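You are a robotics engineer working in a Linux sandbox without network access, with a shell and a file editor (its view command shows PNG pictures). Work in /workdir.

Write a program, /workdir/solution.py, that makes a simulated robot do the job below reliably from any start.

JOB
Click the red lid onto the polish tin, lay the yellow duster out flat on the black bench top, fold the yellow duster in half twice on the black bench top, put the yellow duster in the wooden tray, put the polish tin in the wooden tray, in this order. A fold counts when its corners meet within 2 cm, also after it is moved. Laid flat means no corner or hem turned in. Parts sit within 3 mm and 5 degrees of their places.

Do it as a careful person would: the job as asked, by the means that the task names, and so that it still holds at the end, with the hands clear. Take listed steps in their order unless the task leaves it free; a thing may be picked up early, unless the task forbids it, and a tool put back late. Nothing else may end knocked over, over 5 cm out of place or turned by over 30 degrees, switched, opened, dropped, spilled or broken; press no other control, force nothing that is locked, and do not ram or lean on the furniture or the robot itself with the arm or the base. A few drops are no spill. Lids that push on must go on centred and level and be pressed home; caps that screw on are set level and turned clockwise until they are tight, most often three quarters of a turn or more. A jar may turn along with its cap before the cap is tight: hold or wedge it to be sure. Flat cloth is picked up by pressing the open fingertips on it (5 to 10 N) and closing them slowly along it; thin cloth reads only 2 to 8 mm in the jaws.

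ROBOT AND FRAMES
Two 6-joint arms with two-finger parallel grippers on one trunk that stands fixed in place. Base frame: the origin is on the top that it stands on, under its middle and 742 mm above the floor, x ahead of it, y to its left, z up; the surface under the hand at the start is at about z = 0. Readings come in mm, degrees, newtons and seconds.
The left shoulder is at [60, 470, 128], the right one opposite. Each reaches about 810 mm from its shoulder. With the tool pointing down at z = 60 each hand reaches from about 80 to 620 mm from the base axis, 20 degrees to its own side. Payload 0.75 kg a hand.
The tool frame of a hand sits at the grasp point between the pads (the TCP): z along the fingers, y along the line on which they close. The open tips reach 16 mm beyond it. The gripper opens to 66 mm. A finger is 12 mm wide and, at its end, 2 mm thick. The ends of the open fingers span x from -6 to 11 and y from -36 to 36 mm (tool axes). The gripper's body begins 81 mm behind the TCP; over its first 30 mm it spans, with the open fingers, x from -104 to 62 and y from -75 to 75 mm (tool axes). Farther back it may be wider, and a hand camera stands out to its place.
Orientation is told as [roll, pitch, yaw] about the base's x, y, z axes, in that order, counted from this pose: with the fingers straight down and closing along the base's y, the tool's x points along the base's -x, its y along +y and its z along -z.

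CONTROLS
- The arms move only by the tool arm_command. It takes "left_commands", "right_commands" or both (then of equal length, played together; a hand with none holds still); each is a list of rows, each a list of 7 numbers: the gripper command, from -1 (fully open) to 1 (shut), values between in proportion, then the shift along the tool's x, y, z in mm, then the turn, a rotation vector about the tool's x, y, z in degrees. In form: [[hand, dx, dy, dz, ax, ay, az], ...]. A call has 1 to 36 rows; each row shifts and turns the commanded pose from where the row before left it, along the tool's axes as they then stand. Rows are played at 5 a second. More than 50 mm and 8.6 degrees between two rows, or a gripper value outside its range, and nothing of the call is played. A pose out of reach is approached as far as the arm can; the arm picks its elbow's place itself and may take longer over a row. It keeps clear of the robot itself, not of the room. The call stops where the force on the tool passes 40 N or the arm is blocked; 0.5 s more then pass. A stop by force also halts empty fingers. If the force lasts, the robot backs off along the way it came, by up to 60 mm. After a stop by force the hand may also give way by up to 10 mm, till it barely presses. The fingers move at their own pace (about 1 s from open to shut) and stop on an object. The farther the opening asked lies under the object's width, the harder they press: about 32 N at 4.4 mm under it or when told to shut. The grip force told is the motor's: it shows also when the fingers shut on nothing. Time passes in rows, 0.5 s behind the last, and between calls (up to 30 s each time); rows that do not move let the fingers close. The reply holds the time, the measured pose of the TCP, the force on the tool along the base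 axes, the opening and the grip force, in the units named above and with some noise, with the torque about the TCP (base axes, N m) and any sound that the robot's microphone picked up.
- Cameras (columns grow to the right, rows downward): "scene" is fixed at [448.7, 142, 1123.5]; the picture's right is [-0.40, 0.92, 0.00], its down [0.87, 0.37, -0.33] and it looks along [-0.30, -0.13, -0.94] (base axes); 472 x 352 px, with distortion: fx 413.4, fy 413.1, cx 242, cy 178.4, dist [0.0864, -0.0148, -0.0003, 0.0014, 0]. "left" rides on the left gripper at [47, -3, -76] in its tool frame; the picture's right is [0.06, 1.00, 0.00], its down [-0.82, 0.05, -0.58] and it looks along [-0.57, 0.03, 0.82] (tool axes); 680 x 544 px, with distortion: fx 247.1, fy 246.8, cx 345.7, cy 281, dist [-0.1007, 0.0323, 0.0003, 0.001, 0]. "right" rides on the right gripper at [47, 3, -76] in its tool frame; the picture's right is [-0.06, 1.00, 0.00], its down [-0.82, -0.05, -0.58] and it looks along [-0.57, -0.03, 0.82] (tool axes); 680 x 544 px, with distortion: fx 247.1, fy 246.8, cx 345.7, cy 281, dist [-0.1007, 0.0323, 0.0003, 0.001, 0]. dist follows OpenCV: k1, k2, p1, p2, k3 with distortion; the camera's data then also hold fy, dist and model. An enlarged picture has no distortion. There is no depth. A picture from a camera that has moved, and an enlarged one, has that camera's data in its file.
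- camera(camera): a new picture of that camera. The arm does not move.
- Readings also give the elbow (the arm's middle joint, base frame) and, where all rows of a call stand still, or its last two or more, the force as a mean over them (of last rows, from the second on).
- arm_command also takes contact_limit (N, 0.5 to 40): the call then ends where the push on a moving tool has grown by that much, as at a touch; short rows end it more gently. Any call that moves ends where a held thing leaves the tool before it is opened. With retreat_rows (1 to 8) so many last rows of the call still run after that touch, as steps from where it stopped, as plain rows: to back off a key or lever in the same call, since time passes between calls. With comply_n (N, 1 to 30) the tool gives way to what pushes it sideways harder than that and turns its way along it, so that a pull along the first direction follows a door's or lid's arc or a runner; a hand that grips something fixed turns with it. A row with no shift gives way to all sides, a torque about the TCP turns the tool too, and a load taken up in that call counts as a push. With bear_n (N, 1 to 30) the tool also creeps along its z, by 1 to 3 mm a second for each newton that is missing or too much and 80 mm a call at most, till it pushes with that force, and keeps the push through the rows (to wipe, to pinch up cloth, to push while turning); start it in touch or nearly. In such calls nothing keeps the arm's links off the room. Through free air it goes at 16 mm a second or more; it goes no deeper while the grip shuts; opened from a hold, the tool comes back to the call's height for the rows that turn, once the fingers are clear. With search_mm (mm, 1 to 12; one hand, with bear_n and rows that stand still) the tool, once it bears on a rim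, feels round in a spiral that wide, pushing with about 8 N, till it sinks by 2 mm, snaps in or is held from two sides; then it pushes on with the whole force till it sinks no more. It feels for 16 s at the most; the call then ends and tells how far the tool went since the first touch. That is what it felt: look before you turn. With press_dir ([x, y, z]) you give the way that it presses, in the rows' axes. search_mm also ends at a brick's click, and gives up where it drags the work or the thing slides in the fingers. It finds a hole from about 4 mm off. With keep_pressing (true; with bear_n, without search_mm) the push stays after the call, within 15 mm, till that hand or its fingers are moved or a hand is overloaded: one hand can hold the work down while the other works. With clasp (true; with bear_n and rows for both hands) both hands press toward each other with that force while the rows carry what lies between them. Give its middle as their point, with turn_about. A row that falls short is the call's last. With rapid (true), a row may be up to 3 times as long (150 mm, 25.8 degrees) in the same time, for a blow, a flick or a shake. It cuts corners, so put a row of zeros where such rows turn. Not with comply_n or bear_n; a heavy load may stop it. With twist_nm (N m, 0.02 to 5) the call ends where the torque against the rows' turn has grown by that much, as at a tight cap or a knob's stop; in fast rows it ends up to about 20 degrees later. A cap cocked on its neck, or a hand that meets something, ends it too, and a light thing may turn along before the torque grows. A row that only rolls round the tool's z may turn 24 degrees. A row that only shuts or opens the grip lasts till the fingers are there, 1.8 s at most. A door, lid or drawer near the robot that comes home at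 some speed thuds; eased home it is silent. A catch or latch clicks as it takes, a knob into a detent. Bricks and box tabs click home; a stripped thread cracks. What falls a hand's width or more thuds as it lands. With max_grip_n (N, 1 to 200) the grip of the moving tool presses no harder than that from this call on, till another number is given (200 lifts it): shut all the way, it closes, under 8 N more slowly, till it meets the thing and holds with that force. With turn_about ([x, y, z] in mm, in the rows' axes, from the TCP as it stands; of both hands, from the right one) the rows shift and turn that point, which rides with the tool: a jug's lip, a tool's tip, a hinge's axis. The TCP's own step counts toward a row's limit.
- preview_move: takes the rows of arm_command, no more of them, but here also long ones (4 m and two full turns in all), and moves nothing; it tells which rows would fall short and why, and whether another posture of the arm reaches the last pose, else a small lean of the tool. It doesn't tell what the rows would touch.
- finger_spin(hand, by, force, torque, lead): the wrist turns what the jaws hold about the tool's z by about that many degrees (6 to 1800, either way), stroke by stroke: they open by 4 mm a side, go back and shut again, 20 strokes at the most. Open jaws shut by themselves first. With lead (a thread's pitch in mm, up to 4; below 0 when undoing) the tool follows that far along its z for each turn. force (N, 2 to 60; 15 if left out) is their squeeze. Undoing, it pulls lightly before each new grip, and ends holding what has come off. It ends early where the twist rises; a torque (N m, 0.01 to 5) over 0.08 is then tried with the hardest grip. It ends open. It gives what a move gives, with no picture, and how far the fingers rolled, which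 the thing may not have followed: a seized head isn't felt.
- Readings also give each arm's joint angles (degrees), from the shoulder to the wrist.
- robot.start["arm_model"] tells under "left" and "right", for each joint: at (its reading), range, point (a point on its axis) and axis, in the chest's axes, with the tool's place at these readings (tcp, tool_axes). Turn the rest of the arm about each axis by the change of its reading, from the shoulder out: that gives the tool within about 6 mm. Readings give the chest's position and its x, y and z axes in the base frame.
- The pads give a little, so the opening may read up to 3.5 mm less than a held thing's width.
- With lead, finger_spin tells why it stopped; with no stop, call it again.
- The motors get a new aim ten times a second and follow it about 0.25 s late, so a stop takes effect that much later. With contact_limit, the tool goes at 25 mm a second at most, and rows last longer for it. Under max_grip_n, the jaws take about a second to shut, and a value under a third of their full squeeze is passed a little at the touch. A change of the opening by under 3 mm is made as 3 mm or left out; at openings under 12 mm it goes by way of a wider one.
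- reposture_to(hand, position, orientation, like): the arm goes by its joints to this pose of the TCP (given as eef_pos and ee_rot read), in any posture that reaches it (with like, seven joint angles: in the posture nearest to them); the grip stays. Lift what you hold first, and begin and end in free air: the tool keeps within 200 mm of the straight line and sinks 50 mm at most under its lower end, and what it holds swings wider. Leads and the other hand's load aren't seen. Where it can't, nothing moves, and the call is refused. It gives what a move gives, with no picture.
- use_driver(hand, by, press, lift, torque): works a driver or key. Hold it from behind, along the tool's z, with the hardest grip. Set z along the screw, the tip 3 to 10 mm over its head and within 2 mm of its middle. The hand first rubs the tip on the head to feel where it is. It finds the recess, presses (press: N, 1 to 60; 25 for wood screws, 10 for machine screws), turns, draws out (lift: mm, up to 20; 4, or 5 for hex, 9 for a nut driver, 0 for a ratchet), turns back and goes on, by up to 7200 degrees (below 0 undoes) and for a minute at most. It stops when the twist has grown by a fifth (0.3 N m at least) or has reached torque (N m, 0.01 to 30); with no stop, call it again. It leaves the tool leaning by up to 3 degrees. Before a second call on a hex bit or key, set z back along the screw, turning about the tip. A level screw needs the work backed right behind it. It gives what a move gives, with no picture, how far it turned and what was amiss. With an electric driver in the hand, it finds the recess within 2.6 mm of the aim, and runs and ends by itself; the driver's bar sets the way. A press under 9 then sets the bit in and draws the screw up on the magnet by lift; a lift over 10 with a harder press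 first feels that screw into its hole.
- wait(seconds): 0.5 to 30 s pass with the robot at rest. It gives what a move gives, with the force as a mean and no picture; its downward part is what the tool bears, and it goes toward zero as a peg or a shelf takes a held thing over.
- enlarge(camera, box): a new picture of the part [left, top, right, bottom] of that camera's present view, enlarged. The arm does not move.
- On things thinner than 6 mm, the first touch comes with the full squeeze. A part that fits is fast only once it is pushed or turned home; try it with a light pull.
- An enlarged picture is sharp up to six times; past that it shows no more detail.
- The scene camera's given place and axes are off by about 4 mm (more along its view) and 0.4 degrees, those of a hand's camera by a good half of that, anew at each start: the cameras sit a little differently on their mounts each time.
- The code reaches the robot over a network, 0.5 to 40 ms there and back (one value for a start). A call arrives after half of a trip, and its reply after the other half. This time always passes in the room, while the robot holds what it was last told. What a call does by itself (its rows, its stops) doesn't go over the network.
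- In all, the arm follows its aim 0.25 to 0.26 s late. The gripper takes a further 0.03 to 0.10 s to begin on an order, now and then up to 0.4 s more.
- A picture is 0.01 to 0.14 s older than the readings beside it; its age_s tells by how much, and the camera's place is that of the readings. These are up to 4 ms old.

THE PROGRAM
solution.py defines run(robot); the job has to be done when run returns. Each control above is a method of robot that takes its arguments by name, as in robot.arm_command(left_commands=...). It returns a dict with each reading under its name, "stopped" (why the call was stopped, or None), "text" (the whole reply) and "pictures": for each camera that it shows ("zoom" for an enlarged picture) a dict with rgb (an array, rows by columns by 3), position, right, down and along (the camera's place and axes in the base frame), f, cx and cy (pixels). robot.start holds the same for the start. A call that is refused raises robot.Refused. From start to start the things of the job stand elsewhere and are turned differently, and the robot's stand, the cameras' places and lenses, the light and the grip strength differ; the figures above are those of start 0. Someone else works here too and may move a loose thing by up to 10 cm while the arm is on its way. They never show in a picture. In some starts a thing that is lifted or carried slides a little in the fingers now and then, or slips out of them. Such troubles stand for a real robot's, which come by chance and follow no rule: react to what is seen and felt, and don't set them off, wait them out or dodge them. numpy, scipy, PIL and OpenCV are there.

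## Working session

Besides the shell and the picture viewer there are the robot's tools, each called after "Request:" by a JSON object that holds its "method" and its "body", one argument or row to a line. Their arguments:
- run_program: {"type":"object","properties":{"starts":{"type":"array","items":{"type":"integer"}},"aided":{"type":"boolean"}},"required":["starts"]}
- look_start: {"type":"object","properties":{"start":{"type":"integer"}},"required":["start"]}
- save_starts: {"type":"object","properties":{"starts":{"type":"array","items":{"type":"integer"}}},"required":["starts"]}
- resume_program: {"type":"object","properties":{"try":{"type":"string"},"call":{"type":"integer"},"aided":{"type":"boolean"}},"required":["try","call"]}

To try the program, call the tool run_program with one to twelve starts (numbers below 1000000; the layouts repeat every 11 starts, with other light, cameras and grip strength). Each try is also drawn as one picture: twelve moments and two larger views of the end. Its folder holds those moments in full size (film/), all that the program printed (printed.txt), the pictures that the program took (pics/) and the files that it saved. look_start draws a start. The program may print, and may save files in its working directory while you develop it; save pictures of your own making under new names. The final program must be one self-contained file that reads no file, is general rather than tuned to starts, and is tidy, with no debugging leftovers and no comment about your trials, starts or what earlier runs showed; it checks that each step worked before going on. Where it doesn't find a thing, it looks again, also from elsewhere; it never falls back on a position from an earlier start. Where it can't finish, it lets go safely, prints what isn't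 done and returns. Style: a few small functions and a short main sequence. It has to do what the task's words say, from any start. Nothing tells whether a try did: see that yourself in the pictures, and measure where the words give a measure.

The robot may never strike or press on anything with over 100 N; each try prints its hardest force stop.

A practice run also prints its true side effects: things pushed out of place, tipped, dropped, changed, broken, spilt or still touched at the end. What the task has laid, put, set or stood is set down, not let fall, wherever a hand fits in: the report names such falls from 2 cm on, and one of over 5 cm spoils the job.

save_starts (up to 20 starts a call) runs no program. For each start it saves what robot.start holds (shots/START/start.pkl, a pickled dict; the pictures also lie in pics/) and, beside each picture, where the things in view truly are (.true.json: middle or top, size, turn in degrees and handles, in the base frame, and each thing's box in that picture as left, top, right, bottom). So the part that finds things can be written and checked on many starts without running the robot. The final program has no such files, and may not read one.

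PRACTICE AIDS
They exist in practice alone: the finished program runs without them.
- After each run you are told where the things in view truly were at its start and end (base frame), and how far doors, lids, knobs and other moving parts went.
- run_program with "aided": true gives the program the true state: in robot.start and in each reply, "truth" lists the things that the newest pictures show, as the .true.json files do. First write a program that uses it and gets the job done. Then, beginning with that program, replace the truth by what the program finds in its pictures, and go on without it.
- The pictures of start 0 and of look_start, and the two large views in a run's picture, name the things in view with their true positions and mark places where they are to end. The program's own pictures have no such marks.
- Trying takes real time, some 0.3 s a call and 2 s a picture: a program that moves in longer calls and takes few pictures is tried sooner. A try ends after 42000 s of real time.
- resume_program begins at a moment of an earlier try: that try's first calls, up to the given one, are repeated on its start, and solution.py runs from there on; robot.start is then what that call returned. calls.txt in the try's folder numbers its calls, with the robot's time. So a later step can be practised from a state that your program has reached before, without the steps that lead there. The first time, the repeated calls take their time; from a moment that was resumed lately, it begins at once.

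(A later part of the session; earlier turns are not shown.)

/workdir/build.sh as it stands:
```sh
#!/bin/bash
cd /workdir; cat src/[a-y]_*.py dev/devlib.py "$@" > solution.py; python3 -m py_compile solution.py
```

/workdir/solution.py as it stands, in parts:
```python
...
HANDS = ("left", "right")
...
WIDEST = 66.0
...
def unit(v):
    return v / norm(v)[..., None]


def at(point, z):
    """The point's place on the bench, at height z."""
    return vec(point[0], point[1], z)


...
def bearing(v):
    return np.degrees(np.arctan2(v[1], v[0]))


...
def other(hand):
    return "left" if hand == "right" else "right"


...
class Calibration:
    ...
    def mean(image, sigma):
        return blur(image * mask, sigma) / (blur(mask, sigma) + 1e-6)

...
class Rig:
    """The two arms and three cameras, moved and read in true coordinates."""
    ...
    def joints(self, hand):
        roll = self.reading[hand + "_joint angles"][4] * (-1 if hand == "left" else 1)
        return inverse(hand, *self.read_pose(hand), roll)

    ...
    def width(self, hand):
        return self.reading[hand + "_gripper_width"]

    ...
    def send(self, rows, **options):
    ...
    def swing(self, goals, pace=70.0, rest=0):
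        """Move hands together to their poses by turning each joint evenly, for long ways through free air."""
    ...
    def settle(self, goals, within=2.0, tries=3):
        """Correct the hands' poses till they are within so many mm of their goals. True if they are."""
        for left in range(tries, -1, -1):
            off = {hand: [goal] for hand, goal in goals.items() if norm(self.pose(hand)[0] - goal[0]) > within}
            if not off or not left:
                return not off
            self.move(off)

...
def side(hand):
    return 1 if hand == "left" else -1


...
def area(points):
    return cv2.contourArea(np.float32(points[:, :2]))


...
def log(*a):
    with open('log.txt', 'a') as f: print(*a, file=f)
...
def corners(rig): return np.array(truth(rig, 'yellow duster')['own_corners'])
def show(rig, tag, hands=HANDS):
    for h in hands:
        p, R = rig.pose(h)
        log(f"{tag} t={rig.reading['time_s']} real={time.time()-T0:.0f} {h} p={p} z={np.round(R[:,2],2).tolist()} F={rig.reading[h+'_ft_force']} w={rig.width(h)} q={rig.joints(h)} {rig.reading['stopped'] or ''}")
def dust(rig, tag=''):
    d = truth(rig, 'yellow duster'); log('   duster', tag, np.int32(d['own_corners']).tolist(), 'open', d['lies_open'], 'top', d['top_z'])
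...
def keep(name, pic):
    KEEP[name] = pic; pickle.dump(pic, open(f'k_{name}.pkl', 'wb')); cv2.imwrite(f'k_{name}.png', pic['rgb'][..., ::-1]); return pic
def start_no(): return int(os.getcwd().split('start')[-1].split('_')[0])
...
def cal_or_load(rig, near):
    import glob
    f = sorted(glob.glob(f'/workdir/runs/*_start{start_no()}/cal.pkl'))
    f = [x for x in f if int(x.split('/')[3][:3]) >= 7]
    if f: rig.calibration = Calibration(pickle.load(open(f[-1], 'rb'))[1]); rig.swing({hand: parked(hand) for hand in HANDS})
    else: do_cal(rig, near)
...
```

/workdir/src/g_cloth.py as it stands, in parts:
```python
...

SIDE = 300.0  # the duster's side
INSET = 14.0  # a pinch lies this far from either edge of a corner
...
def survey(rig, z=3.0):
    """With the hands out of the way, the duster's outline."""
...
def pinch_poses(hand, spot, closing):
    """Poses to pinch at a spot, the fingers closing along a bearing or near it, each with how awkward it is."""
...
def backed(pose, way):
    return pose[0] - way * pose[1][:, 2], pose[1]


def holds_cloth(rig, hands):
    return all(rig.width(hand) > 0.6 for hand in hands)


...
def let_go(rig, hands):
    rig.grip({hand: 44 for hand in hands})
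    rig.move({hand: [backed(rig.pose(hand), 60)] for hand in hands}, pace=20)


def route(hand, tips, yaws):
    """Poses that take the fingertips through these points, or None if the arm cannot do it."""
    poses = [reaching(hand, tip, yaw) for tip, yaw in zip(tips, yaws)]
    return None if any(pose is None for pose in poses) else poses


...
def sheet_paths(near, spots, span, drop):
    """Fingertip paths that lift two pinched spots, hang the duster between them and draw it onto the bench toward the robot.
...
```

```bash
cd /workdir && for n in 0 1 2 3 4 5 6 7 8 9 10 12; do grep -h "LIE\|pinched\|lifted\|^plan\|KITE" runs/011_start$n/log.txt | sed -e 's/   duster LIE/\nL/; s/t=[0-9.]* area=/a/; s/\[\[.*//; s/array//g; s/length.*//; s/None//; s/plan //' | tr '\n' ' ' | sed -e 's/  L /\nL'$n':/g; s/ L /\nL'$n':/g' | sed -e 's/  */ /g' | cut -c1-260; echo; done
```

```text
L0:1 a25 
L0:2 a20 KITE tip [ 245.6 -206. 20. ] pinched right [ 2.1 -0.1 3.3] 6.4 [-0.6, 1.2, 7.8] 136.9 lifted [2.6]
L0:3 a45 {'left': ([ 168.2, -241. , 0. ]), 'right': ([ 330.7, -377.3, 0. ])} pinched left [ 6. 2.8 10.4] 2.0 [0.1, 1.7, 9.0] 165.4 pinched right [ 0.6 -0.4 2.4] 0.0 [0.0, -0.4, 7.5] 168.0 lifted [2.0, 0.0]
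L0:4 a47 {'left': ([ 179.2, -245.5, 0. ]), 'right': ([ 327.6, -385.1, 0. ])} 
L0:5 a47 {'left': ([ 176.5, -242.1, 0. ]), 'right': ([ 327.6, -385.1, 0. ])} 
L0:6 a47 {'left': ([ 177.3, -242.8, 0. ]), 'right': ([ 329.4, -384.6, 0. ])} 
L0:7 a47 {'left': ([ 179.2, -245.5, 0. ]), 'right': ([ 327.6, -385.1, 0. ])} 
L0:8 a47 


L1:1 a21 
L1:2 a43 KITE tip [ 130.9 -260.1 20. ] pinched right [1.2 1.4 1.6] 2.2 [-1.4, -2.4, 11.3] 99.9 lifted [2.2]
L1:3 a39 {'left': ([ 305. , -102.9, 0. ]), 'right': ([ 352.8, -331.2, 0. ])} pinched left [ 3.5 -6.7 6.9] 2.5 [-3.6, 10.3, 7.7] 127.3 pinched right [0.5 1. 3.3] 3.6 [-1.3, -0.7, 8.2] 129.7 lifted [2.5, 3.6]
L1:4 a62 {'left': ([200., -33., 0.]), 'right': ([ 308.4, -205.9, 0. ])} pinched left [6.6 0.7 3.5] 1.7 [-0.6, 4.1, 12.6] 159.9 pinched right [ 16.8 -20.3 8.5] 0.0 [8.2, -18.0, 8.0] 162.7 lifted [1.7, 0.0]
L1:5 a61 {'left': ([161.3, 20.7, 0. ]), 'right': ([ 305.7, -188. , 0. ])} pinched left [-2.5 0.1 3.3] 2.2 [-1.5, 4.4, 7.6] 180.7 pinched right [1.7 0.8 1.3] 2.2 [-0.8, -1.8, 9.1] 183.6 lifted [2.2, 2.2]
L1:6 a97 {'left': ([370.9, 6.8, 0. ]), 'right': ([ 370.3, -270.3, 0. ])} pinched left [ 1.6 -1.9 4.1] 2.0 [-1.5, 3.4, 7.6] 212.3 pinched right [1.9 2.1 1.7] 2.5 [1.8, 0.5, 8.7] 219.2 lifted [2.0, 2.5]
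L1:7 a97 {'left': ([377.9, -14.6, 0. ]), 'right': ([ 363.1, -292. , 0. ])} pinched left [-2.8 -1.7 4.2] 2.2 [-3.9, 6.8, 8.7] 248.4 pinched right [1. 0.3 1.5] 2.0 [-0.3, 0.5, 10.3] 251.0 lifted [2.2, 1.7]
L1:8 a97 


L2:1 a24 
L2:2 a33 KITE tip [ 242.6 -337.4 20. ] pinched right [-0.4 -1.4 1.1] 4.2 [-0.7, -1.1, 10.0] 137.5 lifted [2.5]
L2:3 a51 {'left': ([ 317.7, -151. , 0. ]), 'right': ([ 377.2, -346.4, 0. ])} pinched left [ -1.7 -10.7 6.5] 2.5 [-4.8, 12.0, 7.6] 164.1 pinched right [1.1 1. 3.1] 2.8 [-2.9, -0.1, 11.7] 166.3 lifted [2.5, 1.4]
L2:4 a62 {'left': ([ 333. , -156.8, 0. ]), 'right': ([ 143.5, -249.9, 0. ])} pinched left [ 1.2 -6.8 8.1] 0.0 [4.9, -7.0, 9.4] 195.4 pinched right [ 0.1 -1.1 1.1] 0.0 [-0.6, -2.6, 10.9] 198.9 lifted [0.0, 0.0]
L2:5 a59 KITE tip [ 99.5 -285.2 3. ] pinched right [-2.5 -0.2 0.9] 4.2 [-1.1, 0.8, 7.4] 219.6 lifted [1.7]
L2:6 a46 {'left': ([ 183.1, -163.1, 0. ]), 'right': ([ 335.6, -364.8, 0. ])} pinched left [ 3. -12.7 4.9] 0.0 [-2.8, 13.4, 7.6] 248.9 pinched right [0.6 0.8 0.9] 2.4 [-0.8, -1.2, 7.7] 251.5 lifted [0.0, 2.2]
L2:7 a49 {'left': ([ 169.5, -157.5, 0. ]), 'right': ([ 332.9, -368.1, 0. ])} pinched left [ 6. -4.3 4.6] 2.2 [-1.3, 5.9, 7.7] 269.6 pinched right [ 2. -0.8 1.1] 5.7 [-2.2, 0.7, 6.7] 276.5 lifted [2.2, 2.1]
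L2:8 a105 


L3:1 a18 
L3:2 a20 KITE tip [ 189.7 -218. 20. ] pinched right [-0.7 1.3 2.5] 2.9 [-0.8, 0.3, 9.2] 171.9 lifted [2.9]
L3:3 a41 KITE tip [ 384.4 -394.3 3. ] pinched right [-0. 2.3 2.1] 0.0 [-1.4, -0.3, 7.9] 195.6 lifted [0.0]
L3:4 a40 KITE tip [ 348.8 -390.1 3. ] pinched right [0. 2.1 1.9] 4.0 [2.4, 1.1, 8.3] 208.7 lifted [3.6]
L3:5 a38 KITE tip [ 358.5 -402.1 3. ] pinched right [1.8 0.3 2. ] 1.8 [-0.4, -0.4, 8.9] 232.3 lifted [1.8]
L3:6 a44 {'left': ([ 282.1, -136.6, 0. ]), 'right': ([ 346.9, -359.4, 0. ])} pinched left [ 2.9 -12.2 6.7] 1.8 [-5.1, 12.8, 7.1] 262.3 pinched right [ 1.3 -0.3 1. ] 1.4 [0.7, 1.9, 6.5] 265.0 lifted [1.8, 1.4]
L3:7 a95 {'left': ([394.7, -6. , 0. ]), 'right': ([ 351.8, -283.2, 0. ])} pinched left [ 2.1 -3.3 2.4] 0.0 [-1.6, 3.1, 9.1] 294.4 pinched right [1.1 0.9 1. ] 1.8 [2.7, 3.0, 8.0] 297.1 lifted [0.0, 1.8]
L3:8 a98 


L4:1 a19 
L4:2 a28 KITE tip [ 169.9 -250.6 20. ] pinched right [ 0.3 -0.2 1.3] 2.2 [-0.5, -0.3, 11.3] 265.5 lifted [2.2]
L4:3 a31 {'left': ([ 177.1, -137.7, 0. ]), 'right': ([ 260. , -335.8, 0. ])} pinched left [5.6 1.5 4.2] 2.2 [-1.8, 12.6, 7.3] 291.2 pinched right [2.2 1.5 3.3] 1.8 [1.7, 0.6, 6.9] 293.5 lifted [2.2, 1.8]
L4:4 a47 KITE tip [ 204. -328.1 3. ] pinched right [-0.8 0.9 3.4] 6.4 [-0.7, 1.8, 6.4] 324.2 lifted [2.6]
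L4:5 a38 {'left': ([ 232.3, -117.1, 0. ]), 'right': ([ 278.2, -351.3, 0. ])} pinched left [ 1.6 -7.4 4.8] 2.0 [-4.0, 12.1, 7.3] 352.9 pinched right [0.1 2.4 1.7] 2.0 [-1.0, -0.5, 11.8] 355.5 lifted [2.0, 2.0]
L4:6 a47 KITE tip [ 172.2 -323.4 3. ] pinched right [0.7 0.9 3.3] 2.2 [-1.0, 0.3, 11.3] 382.5 lifted [2.2]
L4:7 a41 KITE tip [ 337.8 -387.5 3. ] pinched right [1.3 3.9 0.4] 2.2 [-0.5, 0.7, 7.7] 406.0 lifted [2.2]
L4:8 a42 


L5:1 a22 
L5:2 a25 KITE tip [ 188.8 -270.3 20. ] pinched right [0.4 1.8 2.7] 2.6 [-0.2, -1.1, 8.9] 94.3 lifted [2.2]
L5:3 a45 {'left': ([ 324.2, -138.9, 0. ]), 'right': ([ 337.6, -338.1, 0. ])} pinched left [ 4.2 -6.6 6.9] 2.6 [-6.0, 11.9, 7.5] 121.9 pinched right [0.1 0.6 1.4] 3.8 [-0.2, 0.3, 8.0] 125.3 lifted [2.6, 3.7]
L5:4 a72 KITE tip [ 107.6 -283.2 3. ] pinched right [0.9 0.6 2.7] 4.5 [1.0, 1.4, 8.2] 151.9 lifted [4.3]
L5:5 a49 {'left': ([ 146.2, -171.6, 0. ]), 'right': ([ 335.4, -383.7, 0. ])} pinched left [ 0.3 -9.9 6.3] 2.4 [-1.3, 11.9, 7.7] 180.5 pinched right [1.2 1.2 2.5] 2.9 [-1.3, 1.0, 9.6] 183.1 lifted [2.4, 2.7]
L5:6 a68 {'left': ([ 348.2, -227.5, 0. ]), 'right': ([ 97.8, -284.8, 0. ])} KITE tip [ 362. -242.1 3. ] pinched right [2.3 2.2 1. ] 2.6 [0.9, 0.8, 10.2] 210.5 lifted [2.2]
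L5:7 a34 {'left': ([ 136. , -232.9, 0. ]), 'right': ([ 286.2, -357.6, 0. ])} pinched left [ 2. -0.2 9.5] 2.4 [0.7, 3.2, 9.1] 238.1 pinched right [1.8 0.6 1.1] 2.9 [0.2, 0.9, 8.3] 240.4 lifted [2.4, 2.9]
L5:8 a48 


L6:1 a19 
L6:2 a22 KITE tip [ 152. -251.9 20. ] pinched right [-1. -1.6 2.1] 1.9 [0.3, 1.9, 7.5] 144.0 lifted [1.9]
L6:3 a50 {'left': ([ 140.6, -124.3, 0. ]), 'right': ([ 253.4, -349.1, 0. ])} pinched left [0.8 0.1 2.5] 2.4 [-0.1, 8.5, 6.7] 170.1 pinched right [1.6 1.1 1.5] 7.8 [-1.5, 0.5, 9.4] 173.3 lifted [2.4, 3.0]
L6:4 a61 {'left': ([ 328.7, -117.2, 0. ]), 'right': ([ 124.2, -309.8, 0. ])} pinched left [ -0.5 -10.1 6.4] 2.5 [-4.0, 7.7, 8.5] 209.3 pinched right [ 0.2 -2.2 1.1] 2.5 [0.3, -3.1, 7.9] 212.0 lifted [2.5, 2.5]
L6:5 a91 {'left': ([124.6, 1.7, 0. ]), 'right': ([ 161.5, -280.7, 0. ])} pinched left [-0.5 -2.9 2.9] 0.0 [0.6, -0.4, 9.6] 243.4 pinched right [-1.4 -1.7 1.5] 6.1 [-1.3, 1.6, 9.0] 250.3 lifted [0.0, 2.1]
L6:6 a90 {'left': ([364.6, -42.5, 0. ]), 'right': ([ 317.1, -316.9, 0. ])} pinched left [-0.7 -4.5 5.8] 1.8 [2.1, -3.4, 6.8] 268.8 pinched right [-0.9 3. 0.9] 2.5 [1.5, 1.3, 6.4] 271.2 lifted [1.8, 2.5]
L6:7 a108 
L6:8 a107 


L7:1 a24 
L7:2 a22 KITE tip [302.7 220. 20. ] pinched left [-0.4 -0.8 6. ] 3.5 [-0.3, 0.8, 9.0] 158.1 lifted [3.5]
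L7:3 a41 KITE tip [330.6 388.6 3. ] pinched left [0.3 0.1 2.5] 2.3 [0.3, -0.8, 7.7] 180.8 lifted [2.3]
L7:4 a53 {'right': ([188.1, 238.8, 0. ]), 'left': ([337.6, 374.8, 0. ])} 
L7:5 a53 {'right': ([187.1, 237.4, 0. ]), 'left': ([337.6, 374.8, 0. ])} pinched left [ 0.3 -0.6 2.9] 2.0 [1.3, -0.6, 8.6] 221.3 pinched right [ 8. -0.5 8.5] 0.0 [-1.7, -12.6, 7.9] 224.0 lifted [2.0, 0.0]
L7:6 a54 KITE tip [310.9 384.1 3. ] pinched left [3.1 0.5 3.4] 2.0 [2.0, -0.7, 7.1] 239.9 lifted [2.0]
L7:7 a49 {'right': ([303.9, 99.7, 0. ]), 'left': ([345.7, 286.9, 0. ])} pinched left [2.4 3.4 3.1] 3.1 [7.8, 22.4, 10.3] 267.9 pinched right [ 3.7 11.2 15.8] 2.0 [-5.7, -16.6, 6.7] 270.7 lifted [3.1, 2.0]
L7:8 a24 


L8:1 a20 
L8:2 a23 KITE tip [ 192.7 -200.8 20. ] pinched right [-1. 0.5 3.2] 3.0 [0.0, 0.2, 8.0] 136.2 lifted [3.0]
L8:3 a42 {'left': ([ 295.5, -110.2, 0. ]), 'right': ([ 350.6, -330.3, 0. ])} pinched left [ 4. -11.3 4.7] 1.9 [-5.0, 12.2, 7.2] 163.9 pinched right [ 0. -0.4 2. ] 3.0 [-4.2, 0.2, 9.7] 167.8 lifted [1.9, 2.7]
L8:4 a54 {'left': ([181.7, 21.2, 0. ]), 'right': ([ 264.5, -240.4, 0. ])} pinched left [-2. -1.7 2.5] 2.3 [-0.8, -3.1, 9.6] 196.1 pinched right [0.2 0.2 1.4] 2.3 [0.5, -1.8, 7.2] 199.8 lifted [2.3, 2.3]
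L8:5 a90 {'left': ([121.6, -7.7, 0. ]), 'right': ([369. , -27.8, 0. ])} pinched left [ 0. -4.9 2.5] 0.0 [-0.4, 0.4, 9.8] 229.8 pinched right [2.3 5.2 1.8] 0.0 [0.9, 1.3, 9.0] 232.9 lifted [0.0, 0.0]
L8:6 a90 {'left': ([136. , -8.7, 0. ]), 'right': ([367.6, -32.2, 0. ])} pinched left [ 0.6 -4. 2.7] 0.0 [-1.0, 2.9, 7.2] 251.7 pinched right [-0.4 2.6 1.6] 0.0 [-0.2, -1.2, 9.5] 254.4 lifted [0.0, 0.0]
L8:7 a90 {'left': ([134.3, -13.1, 0. ]), 'right': ([366.9, -29.5, 0. ])} pinched left [ 1. -2.7 2.5] 0.0 [0.4, 0.2, 8.3] 273.4 pinched right [2.7 4.4 1.9] 0.0 [2.4, 2.6, 8.0] 276.4 lifted [0.0, 0.0]
L8:8 a90 


L9:1 a19 
L9:2 a33 KITE tip [ 206.5 -333.7 20. ] pinched right [1. 1.2 1.1] 2.4 [-1.2, -0.9, 13.7] 140.7 lifted [2.4]
L9:3 a45 {'left': ([157.7, -40.6, 0. ]), 'right': ([ 326.1, -211.8, 0. ])} pinched left [ 0.9 -2.8 4.1] 2.1 [1.7, -2.9, 10.0] 167.6 pinched right [0.2 1.1 2.4] 0.0 [-0.7, -1.3, 8.5] 170.4 lifted [2.1, 0.0]
L9:4 a45 {'left': ([152. , -37.8, 0. ]), 'right': ([ 333.5, -200.1, 0. ])} pinched left [-0.3 -1.4 4. ] 2.1 [0.1, 4.3, 8.0] 189.7 pinched right [1.8 1.4 2.4] 0.0 [-0.7, 0.4, 8.7] 192.1 lifted [2.1, 0.0]
L9:5 a45 {'left': ([ 168.4, -181.9, 0. ]), 'right': ([ 374.6, -343.4, 0. ])} pinched left [-1.7 -3.7 8.5] 2.1 [-0.8, 11.2, 8.0] 211.8 pinched right [2.2 2. 1.7] 2.1 [-0.1, -0.5, 7.4] 214.1 lifted [2.1, 2.1]
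L9:6 a106 {'left': ([375.4, -1.7, 0. ]), 'right': ([ 372.1, -281.1, 0. ])} pinched left [-4.7 -1.5 4.4] 3.3 [-4.9, 6.9, 8.0] 247.9 pinched right [0.7 1. 1.7] 2.1 [1.2, 1.9, 8.5] 250.6 lifted [3.0, 1.8]
L9:7 a105 {'left': ([374.9, -24.6, 0. ]), 'right': ([ 362.6, -306.7, 0. ])} pinched left [-2.4 -5.2 6.4] 4.5 [-5.2, 7.5, 6.6] 278.7 pinched right [1.1 1.1 1.4] 2.7 [0.4, 0.8, 9.6] 285.4 lifted [2.1, 2.7]
L9:8 a97 


L10:1 a22 
L10:2 a39 KITE tip [ 278. -358.3 20. ] pinched right [2.2 0.6 1.1] 1.9 [2.6, 2.1, 8.2] 85.1 lifted [1.5]
L10:3 a27 {'left': ([ 318.1, -177.4, 0. ]), 'right': ([ 327.4, -381.1, 0. ])} pinched left [-4.1 -7. 8.8] 2.3 [-6.6, 11.6, 7.5] 111.3 pinched right [-0.1 -0.1 -0.7] 2.3 [-1.4, 0.3, 5.5] 113.9 lifted [2.3, 2.3]
L10:4 a54 {'left': ([ 294.9, -222.9, 0. ]), 'right': ([ 106.1, -266.6, 0. ])} pinched left [-5.7 -2.3 10.2] 3.0 [-4.9, 11.9, 8.9] 148.9 pinched right [1.3 4.1 1.4] 1.9 [0.5, 1.3, 8.6] 152.0 lifted [2.7, 1.9]
L10:5 a67 {'left': ([224.3, 60.9, 0. ]), 'right': ([ 323.1, -198.4, 0. ])} pinched left [ 0.2 -1.3 2.9] 1.9 [-0.5, 3.5, 8.3] 184.3 pinched right [1.3 2. 1.2] 0.0 [2.6, 1.3, 7.0] 187.3 lifted [1.9, 0.0]
L10:6 a72 {'left': ([229.5, 75. , 0. ]), 'right': ([ 338.4, -182.4, 0. ])} pinched left [-1.1 -2.4 2.8] 2.3 [0.6, -2.9, 7.7] 203.2 pinched right [-0.2 0.4 1.4] 1.9 [-2.2, -1.3, 6.8] 207.5 lifted [2.3, 1.5]
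L10:7 a90 {'left': ([ 136. , -278.1, 0. ]), 'right': ([ 362.9, -283.7, 0. ])} {'left': ([121.9, -7.3, 0. ]), 'right': ([324. , -13.1, 0. ])} pinched left [28.2 6.8 3.3] 9.9 [4.8, 16.9, 8.6] 238.1 pinched right [ 25.1 -21.5 8.6] 0.0 [1.7, -27.1, 9.2] 241.2 lift
L10:8 a90 


L12:1 a11 
L12:2 a33 KITE tip [ 188.4 -259.2 20. ] pinched right [-2.7 3.1 3.4] 0.0 [0.1, 1.0, 8.2] 88.8 lifted [0.0]
L12:3 a34 KITE tip [ 190.6 -267.4 3. ] pinched right [1.6 4.9 2.9] 5.0 [2.4, 1.3, 8.2] 108.0 lifted [2.2]
L12:4 a60 KITE tip [ 328. -385.6 3. ] pinched right [1.1 2.6 1.7] 2.2 [-0.9, 0.6, 8.7] 132.9 lifted [2.2]
L12:5 a57 KITE tip [ 334.3 -404. 3. ] pinched right [ 0.8 -0.7 2.3] 4.4 [0.8, 0.3, 7.8] 161.0 lifted [4.0]
L12:6 a57 {'left': ([ 311.4, -149.6, 0. ]), 'right': ([ 339.2, -369.5, 0. ])} pinched left [ 1.9 -10.1 7.6] 3.4 [-4.1, 9.6, 7.5] 189.4 pinched right [1. 0.9 1.3] 2.6 [0.8, 2.4, 7.4] 192.1 lifted [3.4, 2.6]
L12:7 a81 {'left': ([253.8, 45.4, 0. ]), 'right': ([ 355.6, -211. , 0. ])} pinched left [-5. -5.7 3.8] 2.6 [-1.5, -0.2, 7.2] 225.3 pinched right [1.3 1.2 1.5] 2.2 [0.8, 0.3, 8.3] 227.8 lifted [2.6, 2.2]
L12:8 a104 
```

```bash
cd /workdir && python3 - <<'E'
import json,glob
for n in range(11):
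    T=json.load(open(f'shots/{n}/pics/000_scene.true.json'))['things']
    tr=[t for t in T if t['name']=='wooden tray' and 'centre' in t][0]
    import numpy as np
    a=np.radians(tr['yaw']); u=np.array([np.cos(a),np.sin(a)]); v=np.array([-u[1],u[0]]); c=np.array(tr['centre'][:2])
    print(n,tr['centre'],tr['yaw'],tr['size'],[np.int32(c+i*160*u+j*120*v).tolist() for i in(-1,1) for j in(-1,1)], [ (t['name'],t['centre']) for t in T if 'tin' in t['name']])
E
cat dev/e6.py | head -40
```

```text
0 [218.0, 224.0, 14.0] 96.0 [240.0, 320.0, 28.0] [[354, 77], [115, 52], [320, 395], [81, 370]] [('polish tin', [277.0, -281.0, 18.0]), ('polish tin lid', [351.0, -390.0, 7.0])]
1 [145.0, 232.0, 14.0] 97.0 [240.0, 320.0, 28.0] [[283, 87], [45, 58], [244, 405], [6, 376]] [('polish tin', [333.0, -314.0, 18.0]), ('polish tin lid', [255.0, -461.0, 7.0])]
2 [203.0, 213.0, 14.0] 86.0 [240.0, 320.0, 28.0] [[311, 45], [72, 61], [333, 364], [94, 380]] [('polish tin', [290.0, -128.0, 18.0]), ('polish tin lid', [280.0, -232.0, 7.0])]
def tell(rig, tag):
    rig.look('scene'); a, b = truth(rig, 'polish tin'), truth(rig, 'polish tin lid')
    log(tag, 'tin', a['centre'], a['tilt'], 'lid', b['centre'], b['tilt'], {k: v for k, v in b.items() if k not in ('centre', 'tilt', 'size', 'box', 'name')})
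def fine(rig, hand, goal):
    for i in range(4):
        e = rig.pose(hand)[0] - goal[0]; log('   fine', i, e, turn_between(goal[1], rig.pose(hand)[1]))
        if norm(e) < 0.8: break
        rig.move({hand: [goal]}, rest=1)
def run(robot):
    rig = Rig(robot); near, far = 'right', 'left'; n = start_no()
    cal_or_load(rig, near); rig.swing({near: (vec(250, -100, 250), aim(60))}); rig.look('scene')
    if not [x for x in rig.reading['truth'] if x['name'] == 'polish tin lid']: return
    tin, lid = vec(*truth(rig, 'polish tin')['centre']), vec(*truth(rig, 'polish tin lid')['centre']); tell(rig, 'start')
    keep('z_tin', rig.look_at(tin, 90)); keep('z_lid', rig.look_at(lid, 90)); pickle.dump((tin, lid), open('t.pkl', 'wb'))
    Rt, Rl = aim(outward(near, tin)), aim(outward(near, lid))
    rig.swing({near: (at(tin, 130), Rt)}); rig.move({near: [(at(tin, 85), Rt)]}, ease=True, rest=2); keep('tin', rig.look(near))
    rig.move({near: [(at(tin, 110), Rt), (at(lid, 110), Rl), (at(lid, 55), Rl)]}, ease=True, rest=2); fine(rig, near, (at(lid, 55), Rl)); keep('lid', rig.look(near))
    rig.move({near: [(at(lid, 21), Rl)]}, pace=12, ease=True, rest=1); fine(rig, near, (at(lid, 21), Rl)); keep('lid2', rig.look(near))
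    rig.grip({near: 0}, max_grip_n=20); show(rig, 'shut', [near]); keep('lid3', rig.look(near)); tell(rig, 'shut'); zg = rig.pose(near)[0][2]
    back = at(tin, 80) - 60*heading(outward(near, tin))
    rig.move({near: [(at(lid, 80), Rl), (back, Rt)]}, pace=30, ease=True, rest=2); keep('tin2', rig.look(near)); tell(rig, 'held'); show(rig, 'held', [near])
    g = at(tin, zg + 36 + 8)
    rig.move({near: [(at(tin, 80), Rt), (g, Rt)]}, pace=20, ease=True, rest=1); fine(rig, near, (g, Rt)); keep('over', rig.look(near)); tell(rig, 'over'); show(rig, 'over', [near])
    for f in (6, 14, 25):
        rig.send({near: [[1] + [0]*6]*8}, bear_n=f); show(rig, f'bear {f}', [near]); log(rig.reading['text']); tell(rig, 'pressed')
    rig.command[near] = rig.joints(near); keep('pressed', rig.look(near))
    rig.grip({near: WIDEST}); rig.move({near: [(at(tin, 90), Rt)]}, pace=20, rest=2); keep('done', rig.look(near)); tell(rig, 'released')
    rig.move({near: [(at(tin, 64), Rt, 0)]}, pace=15, rest=3, max_grip_n=200); fine(rig, near, (at(tin, 64), Rt))
    rig.send({near: [[1] + [0]*6]*10}, bear_n=28); show(rig, f'thumb', [near]); log(rig.reading['text']); tell(rig, 'thumbed'); rig.command[near] = rig.joints(near)
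    rig.move({near: [(at(tin, 90), Rt, WIDEST)]}, pace=20, rest=4); keep('done2', rig.look(near)); tell(rig, 'end')Traceback (most recent call last):
  File "<stdin>", line 4, in <module>
IndexError: list index out of range
```

```bash
cd /workdir && python3 - <<'E'
import json,glob
import numpy as np
for n in range(20):
    T=[]
    for f in glob.glob(f'shots/{n}/pics/*.true.json'): T+=json.load(open(f))['things']
    tr=[t for t in T if t['name']=='wooden tray']
    if not tr: print(n,'none'); continue
    tr=tr[-1]; c=np.array(tr.get('centre',tr.get('top'))[:2])
    a=np.radians(tr['yaw']); u=np.array([np.cos(a),np.sin(a)]); v=np.array([-u[1],u[0]])
    b=[t for t in T if 'bench' in t['name']]
    print(n,c,tr['yaw'],[np.int32(c+i*160*u+j*120*v).tolist() for i in(-1,1) for j in(-1,1)], b[0]['top'] if b else None)
E
```

```text
0 [218. 224.] 96.0 [[354, 77], [115, 52], [320, 395], [81, 370]] [90.0, -100.0, 0.0]
1 [145. 232.] 97.0 [[283, 87], [45, 58], [244, 405], [6, 376]] [90.0, 0.0, 0.0]
2 [203. 213.] 86.0 [[311, 45], [72, 61], [333, 364], [94, 380]] [90.0, 0.0, 0.0]
3 [ 78. 219.] 95.0 [[211, 70], [-27, 49], [183, 388], [-55, 367]] [90.0, -100.0, 0.0]
4 [213. 179.] 85.0 [[318, 9], [79, 30], [346, 327], [107, 348]] [90.0, -100.0, 0.0]
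5 [188. 238.] 107.0 [[349, 120], [120, 49], [255, 426], [26, 355]] [90.0, -100.0, 0.0]
6 [ 73. 220.] 91.0 [[195, 62], [-44, 57], [190, 382], [-49, 377]] [90.0, -100.0, 0.0]
7 [ 235. -248.] -97.0 [[135, -74], [373, -103], [96, -392], [334, -421]] [260.0, -50.0, 0.0]
8 [132. 213.] 95.0 [[265, 64], [26, 43], [237, 382], [-1, 361]] [90.0, 0.0, 0.0]
9 [206. 222.] 104.0 [[361, 95], [128, 37], [283, 406], [50, 348]] [90.0, 0.0, 0.0]
10 [189. 247.] 99.0 [[332, 107], [95, 70], [282, 423], [45, 386]] [90.0, -100.0, 0.0]
11 [218. 224.] 96.0 [[354, 77], [115, 52], [320, 395], [81, 370]] [90.0, -100.0, 0.0]
12 [145. 232.] 97.0 [[283, 87], [45, 58], [244, 405], [6, 376]] [90.0, 0.0, 0.0]
13 [203. 213.] 86.0 [[311, 45], [72, 61], [333, 364], [94, 380]] [90.0, 0.0, 0.0]
14 [ 78. 219.] 95.0 [[211, 70], [-27, 49], [183, 388], [-55, 367]] [90.0, -100.0, 0.0]
15 [213. 179.] 85.0 [[318, 9], [79, 30], [346, 327], [107, 348]] [90.0, -100.0, 0.0]
16 [188. 237.] 107.0 [[349, 119], [120, 48], [255, 425], [26, 354]] [90.0, -100.0, 0.0]
17 [ 73. 220.] 91.0 [[195, 62], [-44, 57], [190, 382], [-49, 377]] [90.0, -100.0, 0.0]
18 [ 235. -248.] -97.0 [[135, -74], [373, -103], [96, -392], [334, -421]] [260.0, -50.0, 0.0]
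19 [132. 213.] 95.0 [[265, 64], [26, 43], [237, 382], [-1, 361]] [90.0, 0.0, 0.0]
```

```bash
cd /workdir && sed -i 's/^SIDE = 300.0/SIDE = 314.0/' src/g_cloth.py && cat > dev/lab.py <<'E'
def look(rig, z=3.0, tag=''):
    rig.count += 1; points = survey(rig, z); keep(f'{rig.count}lie', rig.last); rig.look('scene'); dust(rig, f'LIE {rig.count} {tag} t={rig.reading["time_s"]} area={area(points)/986:.1f}')
    pickle.dump((points, corners(rig)), open(f't_{rig.count}lie.pkl', 'wb')); return points
def quad(points):
    box = cv2.boxPoints(cv2.minAreaRect(np.float32(points[:, :2]))); box = np.c_[box, np.zeros(4)]
    out = []
    for k in range(4):
        d = unit(unit(box[k] - box[k - 1]) + unit(box[k] - box[(k + 1) % 4])); out.append(at(points[(points @ d).argmax()], 0))
    return np.array(out)
def nip(rig, poses, inward, opening, force=6, slide=True):
    rig.swing({hand: (*backed(pose, 90), opening) for hand, pose in poses.items()})
    rig.move({hand: [backed(pose, 40), backed(pose, 12)] for hand, pose in poses.items()}, pace=20, ease=True)
    rig.settle({hand: backed(pose, 11) for hand, pose in poses.items()}, 2.0)
    rig.move({hand: [backed(pose, 3)] for hand, pose in poses.items()}, pace=8)
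    for hand, pose in poses.items():
        keep(f'{rig.count}over{hand}', rig.look(hand))
        way = np.sign(pose[1][:, 1] @ inward[hand]) * opening / 6 * slide
        g = lambda o: 1 - 2 * o / WIDEST
        rows = [[g(opening), 0, 0, 0, 0, 0, 0]] * 2 + [[g(o), 0, way, 0, 0, 0, 0] for o in (opening, opening * 0.65, 0)] + [[1, 0, 0, 0, 0, 0, 0]]
        a = rig.pose(hand)[0] - pose[0]
        rig.send({hand: rows}, bear_n=force, press_dir=[float(v) for v in -pose[1][2]]); rig.command[hand], rig.opening[hand] = rig.joints(hand), 0
        log('   pinched', hand, a, '->', rig.pose(hand)[0] - pose[0], rig.width(hand), rig.reading[hand + '_ft_force'], rig.reading['stopped'], rig.reading['time_s'])
        keep(f'{rig.count}shut{hand}', rig.look(hand))
    rig.move({hand: [(rig.pose(hand)[0] + 20 * Z, pose[1])] for hand, pose in poses.items()}, pace=10, rest=1); log('   lifted', [rig.width(hand) for hand in poses])
    return holds_cloth(rig, poses)
VAR = {'perp': (9, 15, 90, 20), 'along': (17, 8, 0, 24), 'diag': (16, 16, 45, 24), 'along2': (22, 9, 0, 32), 'diag2': (20, 20, 45, 32)}
def grips(points, ends, variant):
    a, b, angle, opening = VAR[variant]; out = {}
    for hand in ends:
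        along = unit(ends[other(hand)] - ends[hand]); inward = np.cross(Z, along); inward *= np.sign(inward @ (points.mean(0) - ends[hand]))
        out[hand] = ends[hand] + a * along + b * inward, np.cos(np.radians(angle)) * along + np.sin(np.radians(angle)) * inward
    return out, opening
def relay(rig, near, points, variant, stretch=0):
    far, s = other(near), side(near)
    Q = quad(points); front = sorted(sorted(Q, key=lambda c: -c[0])[:2], key=lambda c: c[1] * s); ends = dict(zip((far, near), front)); log('quad', Q.tolist(), variant, stretch)
    G, opening = grips(points, ends, variant); plan = {}
    spots = {h: G[h][0] for h in HANDS}; a, b, angle, _ = VAR[variant]
    span = SIDE - 2 * a - opening * np.cos(np.radians(angle)) + stretch
    paths = sheet_paths(near, spots, span, 0.0)
    for hand in HANDS:
        for _, yaw, pose in sorted(pinch_poses(hand, spots[hand], bearing(G[hand][1])), key=lambda option: option[0]):
            poses = route(hand, [tip for tip, _ in paths[hand]], [yaw + turned for _, turned in paths[hand]])
            if poses: plan[hand] = pose, poses; log('  yaw', hand, yaw, 'closing', bearing(G[hand][1])); break
    if nip(rig, {h: plan[h][0] for h in HANDS}, {h: G[h][1] for h in HANDS}, opening):
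        if rig.move({hand: plan[hand][1][:6] for hand in HANDS}, pace=35, rest=5):
            show(rig, 'hang'); keep(f'{rig.count}hang', rig.look('left')); rig.look('scene'); dust(rig, 'hang')
            rig.move({hand: plan[hand][1][6:] + [(plan[hand][1][-1][0] - 6 * Z, plan[hand][1][-1][1])] for hand in HANDS}, pace=25)
        show(rig, 'laid'); keep(f'{rig.count}laidleft', rig.look('left')); keep(f'{rig.count}laidright', rig.look('right'))
    let_go(rig, HANDS)
def begin(robot):
    rig = Rig(robot); rig.count = 0; rig.near = near = 'left' if start_no() % 11 == 7 else 'right'
    cal_or_load(rig, near); return rig, near
E
cat > dev/e9.py <<'E'
def run(robot):
    rig, near = begin(robot)
    points = look(rig)
    for variant in ('along', 'diag', 'perp', 'along', 'diag', 'perp'):
        relay(rig, near, points, variant); points = look(rig, tag=variant)
E
./build.sh dev/lab.py dev/e9.py && tail -3 runs/011_start12/calls.txt runs/011_start2/calls.txt runs/011_start1/calls.txt; python3 - <<'E'
import pickle,runpy,os
os.chdir('/tmp')
S=runpy.run_path('/workdir/solution.py'); G=S['run'].__globals__
pts,C=pickle.load(open('/workdir/runs/011_start6/t_8lie.pkl','rb'))
print(G['quad'](pts),C)
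import numpy as np
class R:
    count=0
    def move(s,*a,**k): return False
G['nip']=lambda rig,poses,inward,opening: print({h:(p[0],p[1][:,1],p[1][:,2]) for h,p in poses.items()},inward)
G['let_go']=lambda *a:0; G['log']=print
for v in ('along','diag','perp'): G['relay'](R(),'right',pts,v)
E
```

```text
[[  84.4 -293.     0. ]
 [ 382.8 -302.6    0. ]
 [ 397.8    6.1    0. ]
 [  90.5   22.5    0. ]] [[ 403.    7.    1.]
 [  90.   22.    1.]
 [  82. -293.   16.]
 [ 383. -308.    1.]]
quad [[84.41642404471756, -292.9975339814485, 0.0], [382.7902534680511, -302.6099146374224, 0.0], [397.77747504512035, 6.130892766797615, 0.0], [90.52451335272926, 22.499620858614776, 0.0]] along 0
  yaw left -2.7791305283357843 closing -92.77913052833578
  yaw right -2.7791305283357843 closing 87.22086947166422
{'left': (array([389. , -10.5,  16. ]), array([0., 1., 0.]), array([ 0.,  0., -1.])), 'right': (array([ 375.6, -285.2,   16. ]), array([0., 1., 0.]), array([ 0.,  0., -1.]))} {'left': array([-0., -1.,  0.]), 'right': array([0., 1., 0.])}
quad [[84.41642404471756, -292.9975339814485, 0.0], [382.7902534680511, -302.6099146374224, 0.0], [397.77747504512035, 6.130892766797615, 0.0], [90.52451335272926, 22.499620858614776, 0.0]] diag 0
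  yaw left -47.77913052833577 closing -137.77913052833577
  yaw right 42.22086947166423 closing 132.22086947166423
{'left': (array([381. ,  -9.1,  16. ]), array([0.7, 0.7, 0. ]), array([ 0.,  0., -1.])), 'right': (array([ 367.6, -285.9,   16. ]), array([-0.7,  0.7,  0. ]), array([ 0.,  0., -1.]))} {'left': array([-0.7, -0.7,  0. ]), 'right': array([-0.7,  0.7,  0. ])}
quad [[84.41642404471756, -292.9975339814485, 0.0], [382.7902534680511, -302.6099146374224, 0.0], [397.77747504512035, 6.130892766797615, 0.0], [90.52451335272926, 22.499620858614776, 0.0]] perp 0
  yaw left 267.22086947166423 closing 177.22086947166423
  yaw right 87.22086947166423 closing 177.22086947166423
{'left': (array([382.4,  -2.1,  16. ]), array([ 1., -0.,  0.]), array([ 0.,  0., -1.])), 'right': (array([ 368.2, -292.9,   16. ]), array([-1.,  0.,  0.]), array([ 0.,  0., -1.]))} {'left': array([-1.,  0.,  0.]), 'right': array([-1.,  0.,  0.])}tail: option used in invalid context -- 3
```

```bash
cd /workdir && for n in 12 2 1; do tail -n 1 runs/011_start$n/calls.txt; done
```

```text
192 246.8 s camera
221 296.4 s camera
216 269.1 s camera
```

Request:
{"method": "resume_program", "body": {
  "try": "011_start6",
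  "call": 235,
  "aided": true
}}

```text
start 6: the program ran to its end; ended at 424 s after 128 calls; force stops 0; side effects: none; picture: runs/012_start6/film.png
truly, at the start (base frame, mm): polish tin middle [251.0, -212.0, 18.0], turned 168.0 degrees; polish tin lid middle [300.0, -333.0, 7.0], turned -88.0 degrees; yellow duster middle [-196.0, -110.0, 25.0], its own corners [[-164.0, -148.0, 1.0], [-145.0, -19.0, 2.0], [-147.0, -116.0, 59.0], [-212.0, -218.0, 7.0]], 18% lying open; black bench top top [90.0, -100.0, 0.0], turned 90.0 degrees; wooden tray top [73.0, 220.0, 6.0], turned 91.0 degrees
truly, at the end (base frame, mm): polish tin middle [303.0, -550.0, 18.0], turned 94.0 degrees; polish tin lid middle [303.0, -550.0, 33.0], turned -140.0 degrees; yellow duster middle [276.0, -261.0, 12.0], its own corners [[357.0, -286.0, 1.0], [292.0, -185.0, 1.0], [365.0, -239.0, 27.0], [135.0, -271.0, 12.0]], 30% lying open; black bench top top [90.0, -100.0, 0.0], turned 90.0 degrees; wooden tray top [73.0, 220.0, 6.0], turned 91.0 degrees; wooden tray middle [73.0, 220.0, 14.0], turned 91.0 degrees
```

Request:
{"method": "resume_program", "body": {
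  "try": "011_start12",
  "call": 192,
  "aided": true
}}

```text
start 12: the program ran to its end; ended at 378 s after 130 calls; force stops 0; side effects: none; picture: runs/013_start12/film.png
truly, at the start (base frame, mm): polish tin middle [333.0, -314.0, 18.0], turned 115.0 degrees; polish tin lid middle [254.0, -461.0, 7.0], turned 87.0 degrees; yellow duster middle [-141.0, -60.0, 23.0], its own corners [[-80.0, -84.0, 1.0], [-99.0, 50.0, 2.0], [-107.0, -101.0, 10.0], [-190.0, -171.0, 1.0]], 22% lying open; black bench top top [90.0, 0.0, 0.0], turned 90.0 degrees; wooden tray top [145.0, 232.0, 6.0], turned 97.0 degrees; wooden tray middle [145.0, 232.0, 14.0], turned 97.0 degrees
truly, at the end (base frame, mm): polish tin middle [305.0, -545.0, 18.0], turned 65.0 degrees; polish tin lid middle [305.0, -545.0, 33.0], turned 64.0 degrees; yellow duster middle [201.0, -122.0, 3.0], its own corners [[131.0, 21.0, 8.0], [130.0, -277.0, 3.0], [316.0, -278.0, 1.0], [292.0, 14.0, 1.0]], 75% lying open; black bench top top [90.0, 0.0, 0.0], turned 90.0 degrees; wooden tray top [145.0, 232.0, 6.0], turned 97.0 degrees; wooden tray middle [145.0, 232.0, 14.0], turned 97.0 degrees
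```

```bash
ls -lt --time-style=full-iso /workdir/runs | head -5
```

```text
total 168
drwxr-xr-x 4 agent agent 4096 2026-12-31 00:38:10.143158729 +0000 013_start12
drwxr-xr-x 4 agent agent 4096 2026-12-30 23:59:56.291261744 +0000 012_start6
drwxr-xr-x 4 agent agent 4096 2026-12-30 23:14:28.071384265 +0000 011_start4
drwxr-xr-x 4 agent agent 4096 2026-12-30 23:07:12.735403815 +0000 011_start3
```

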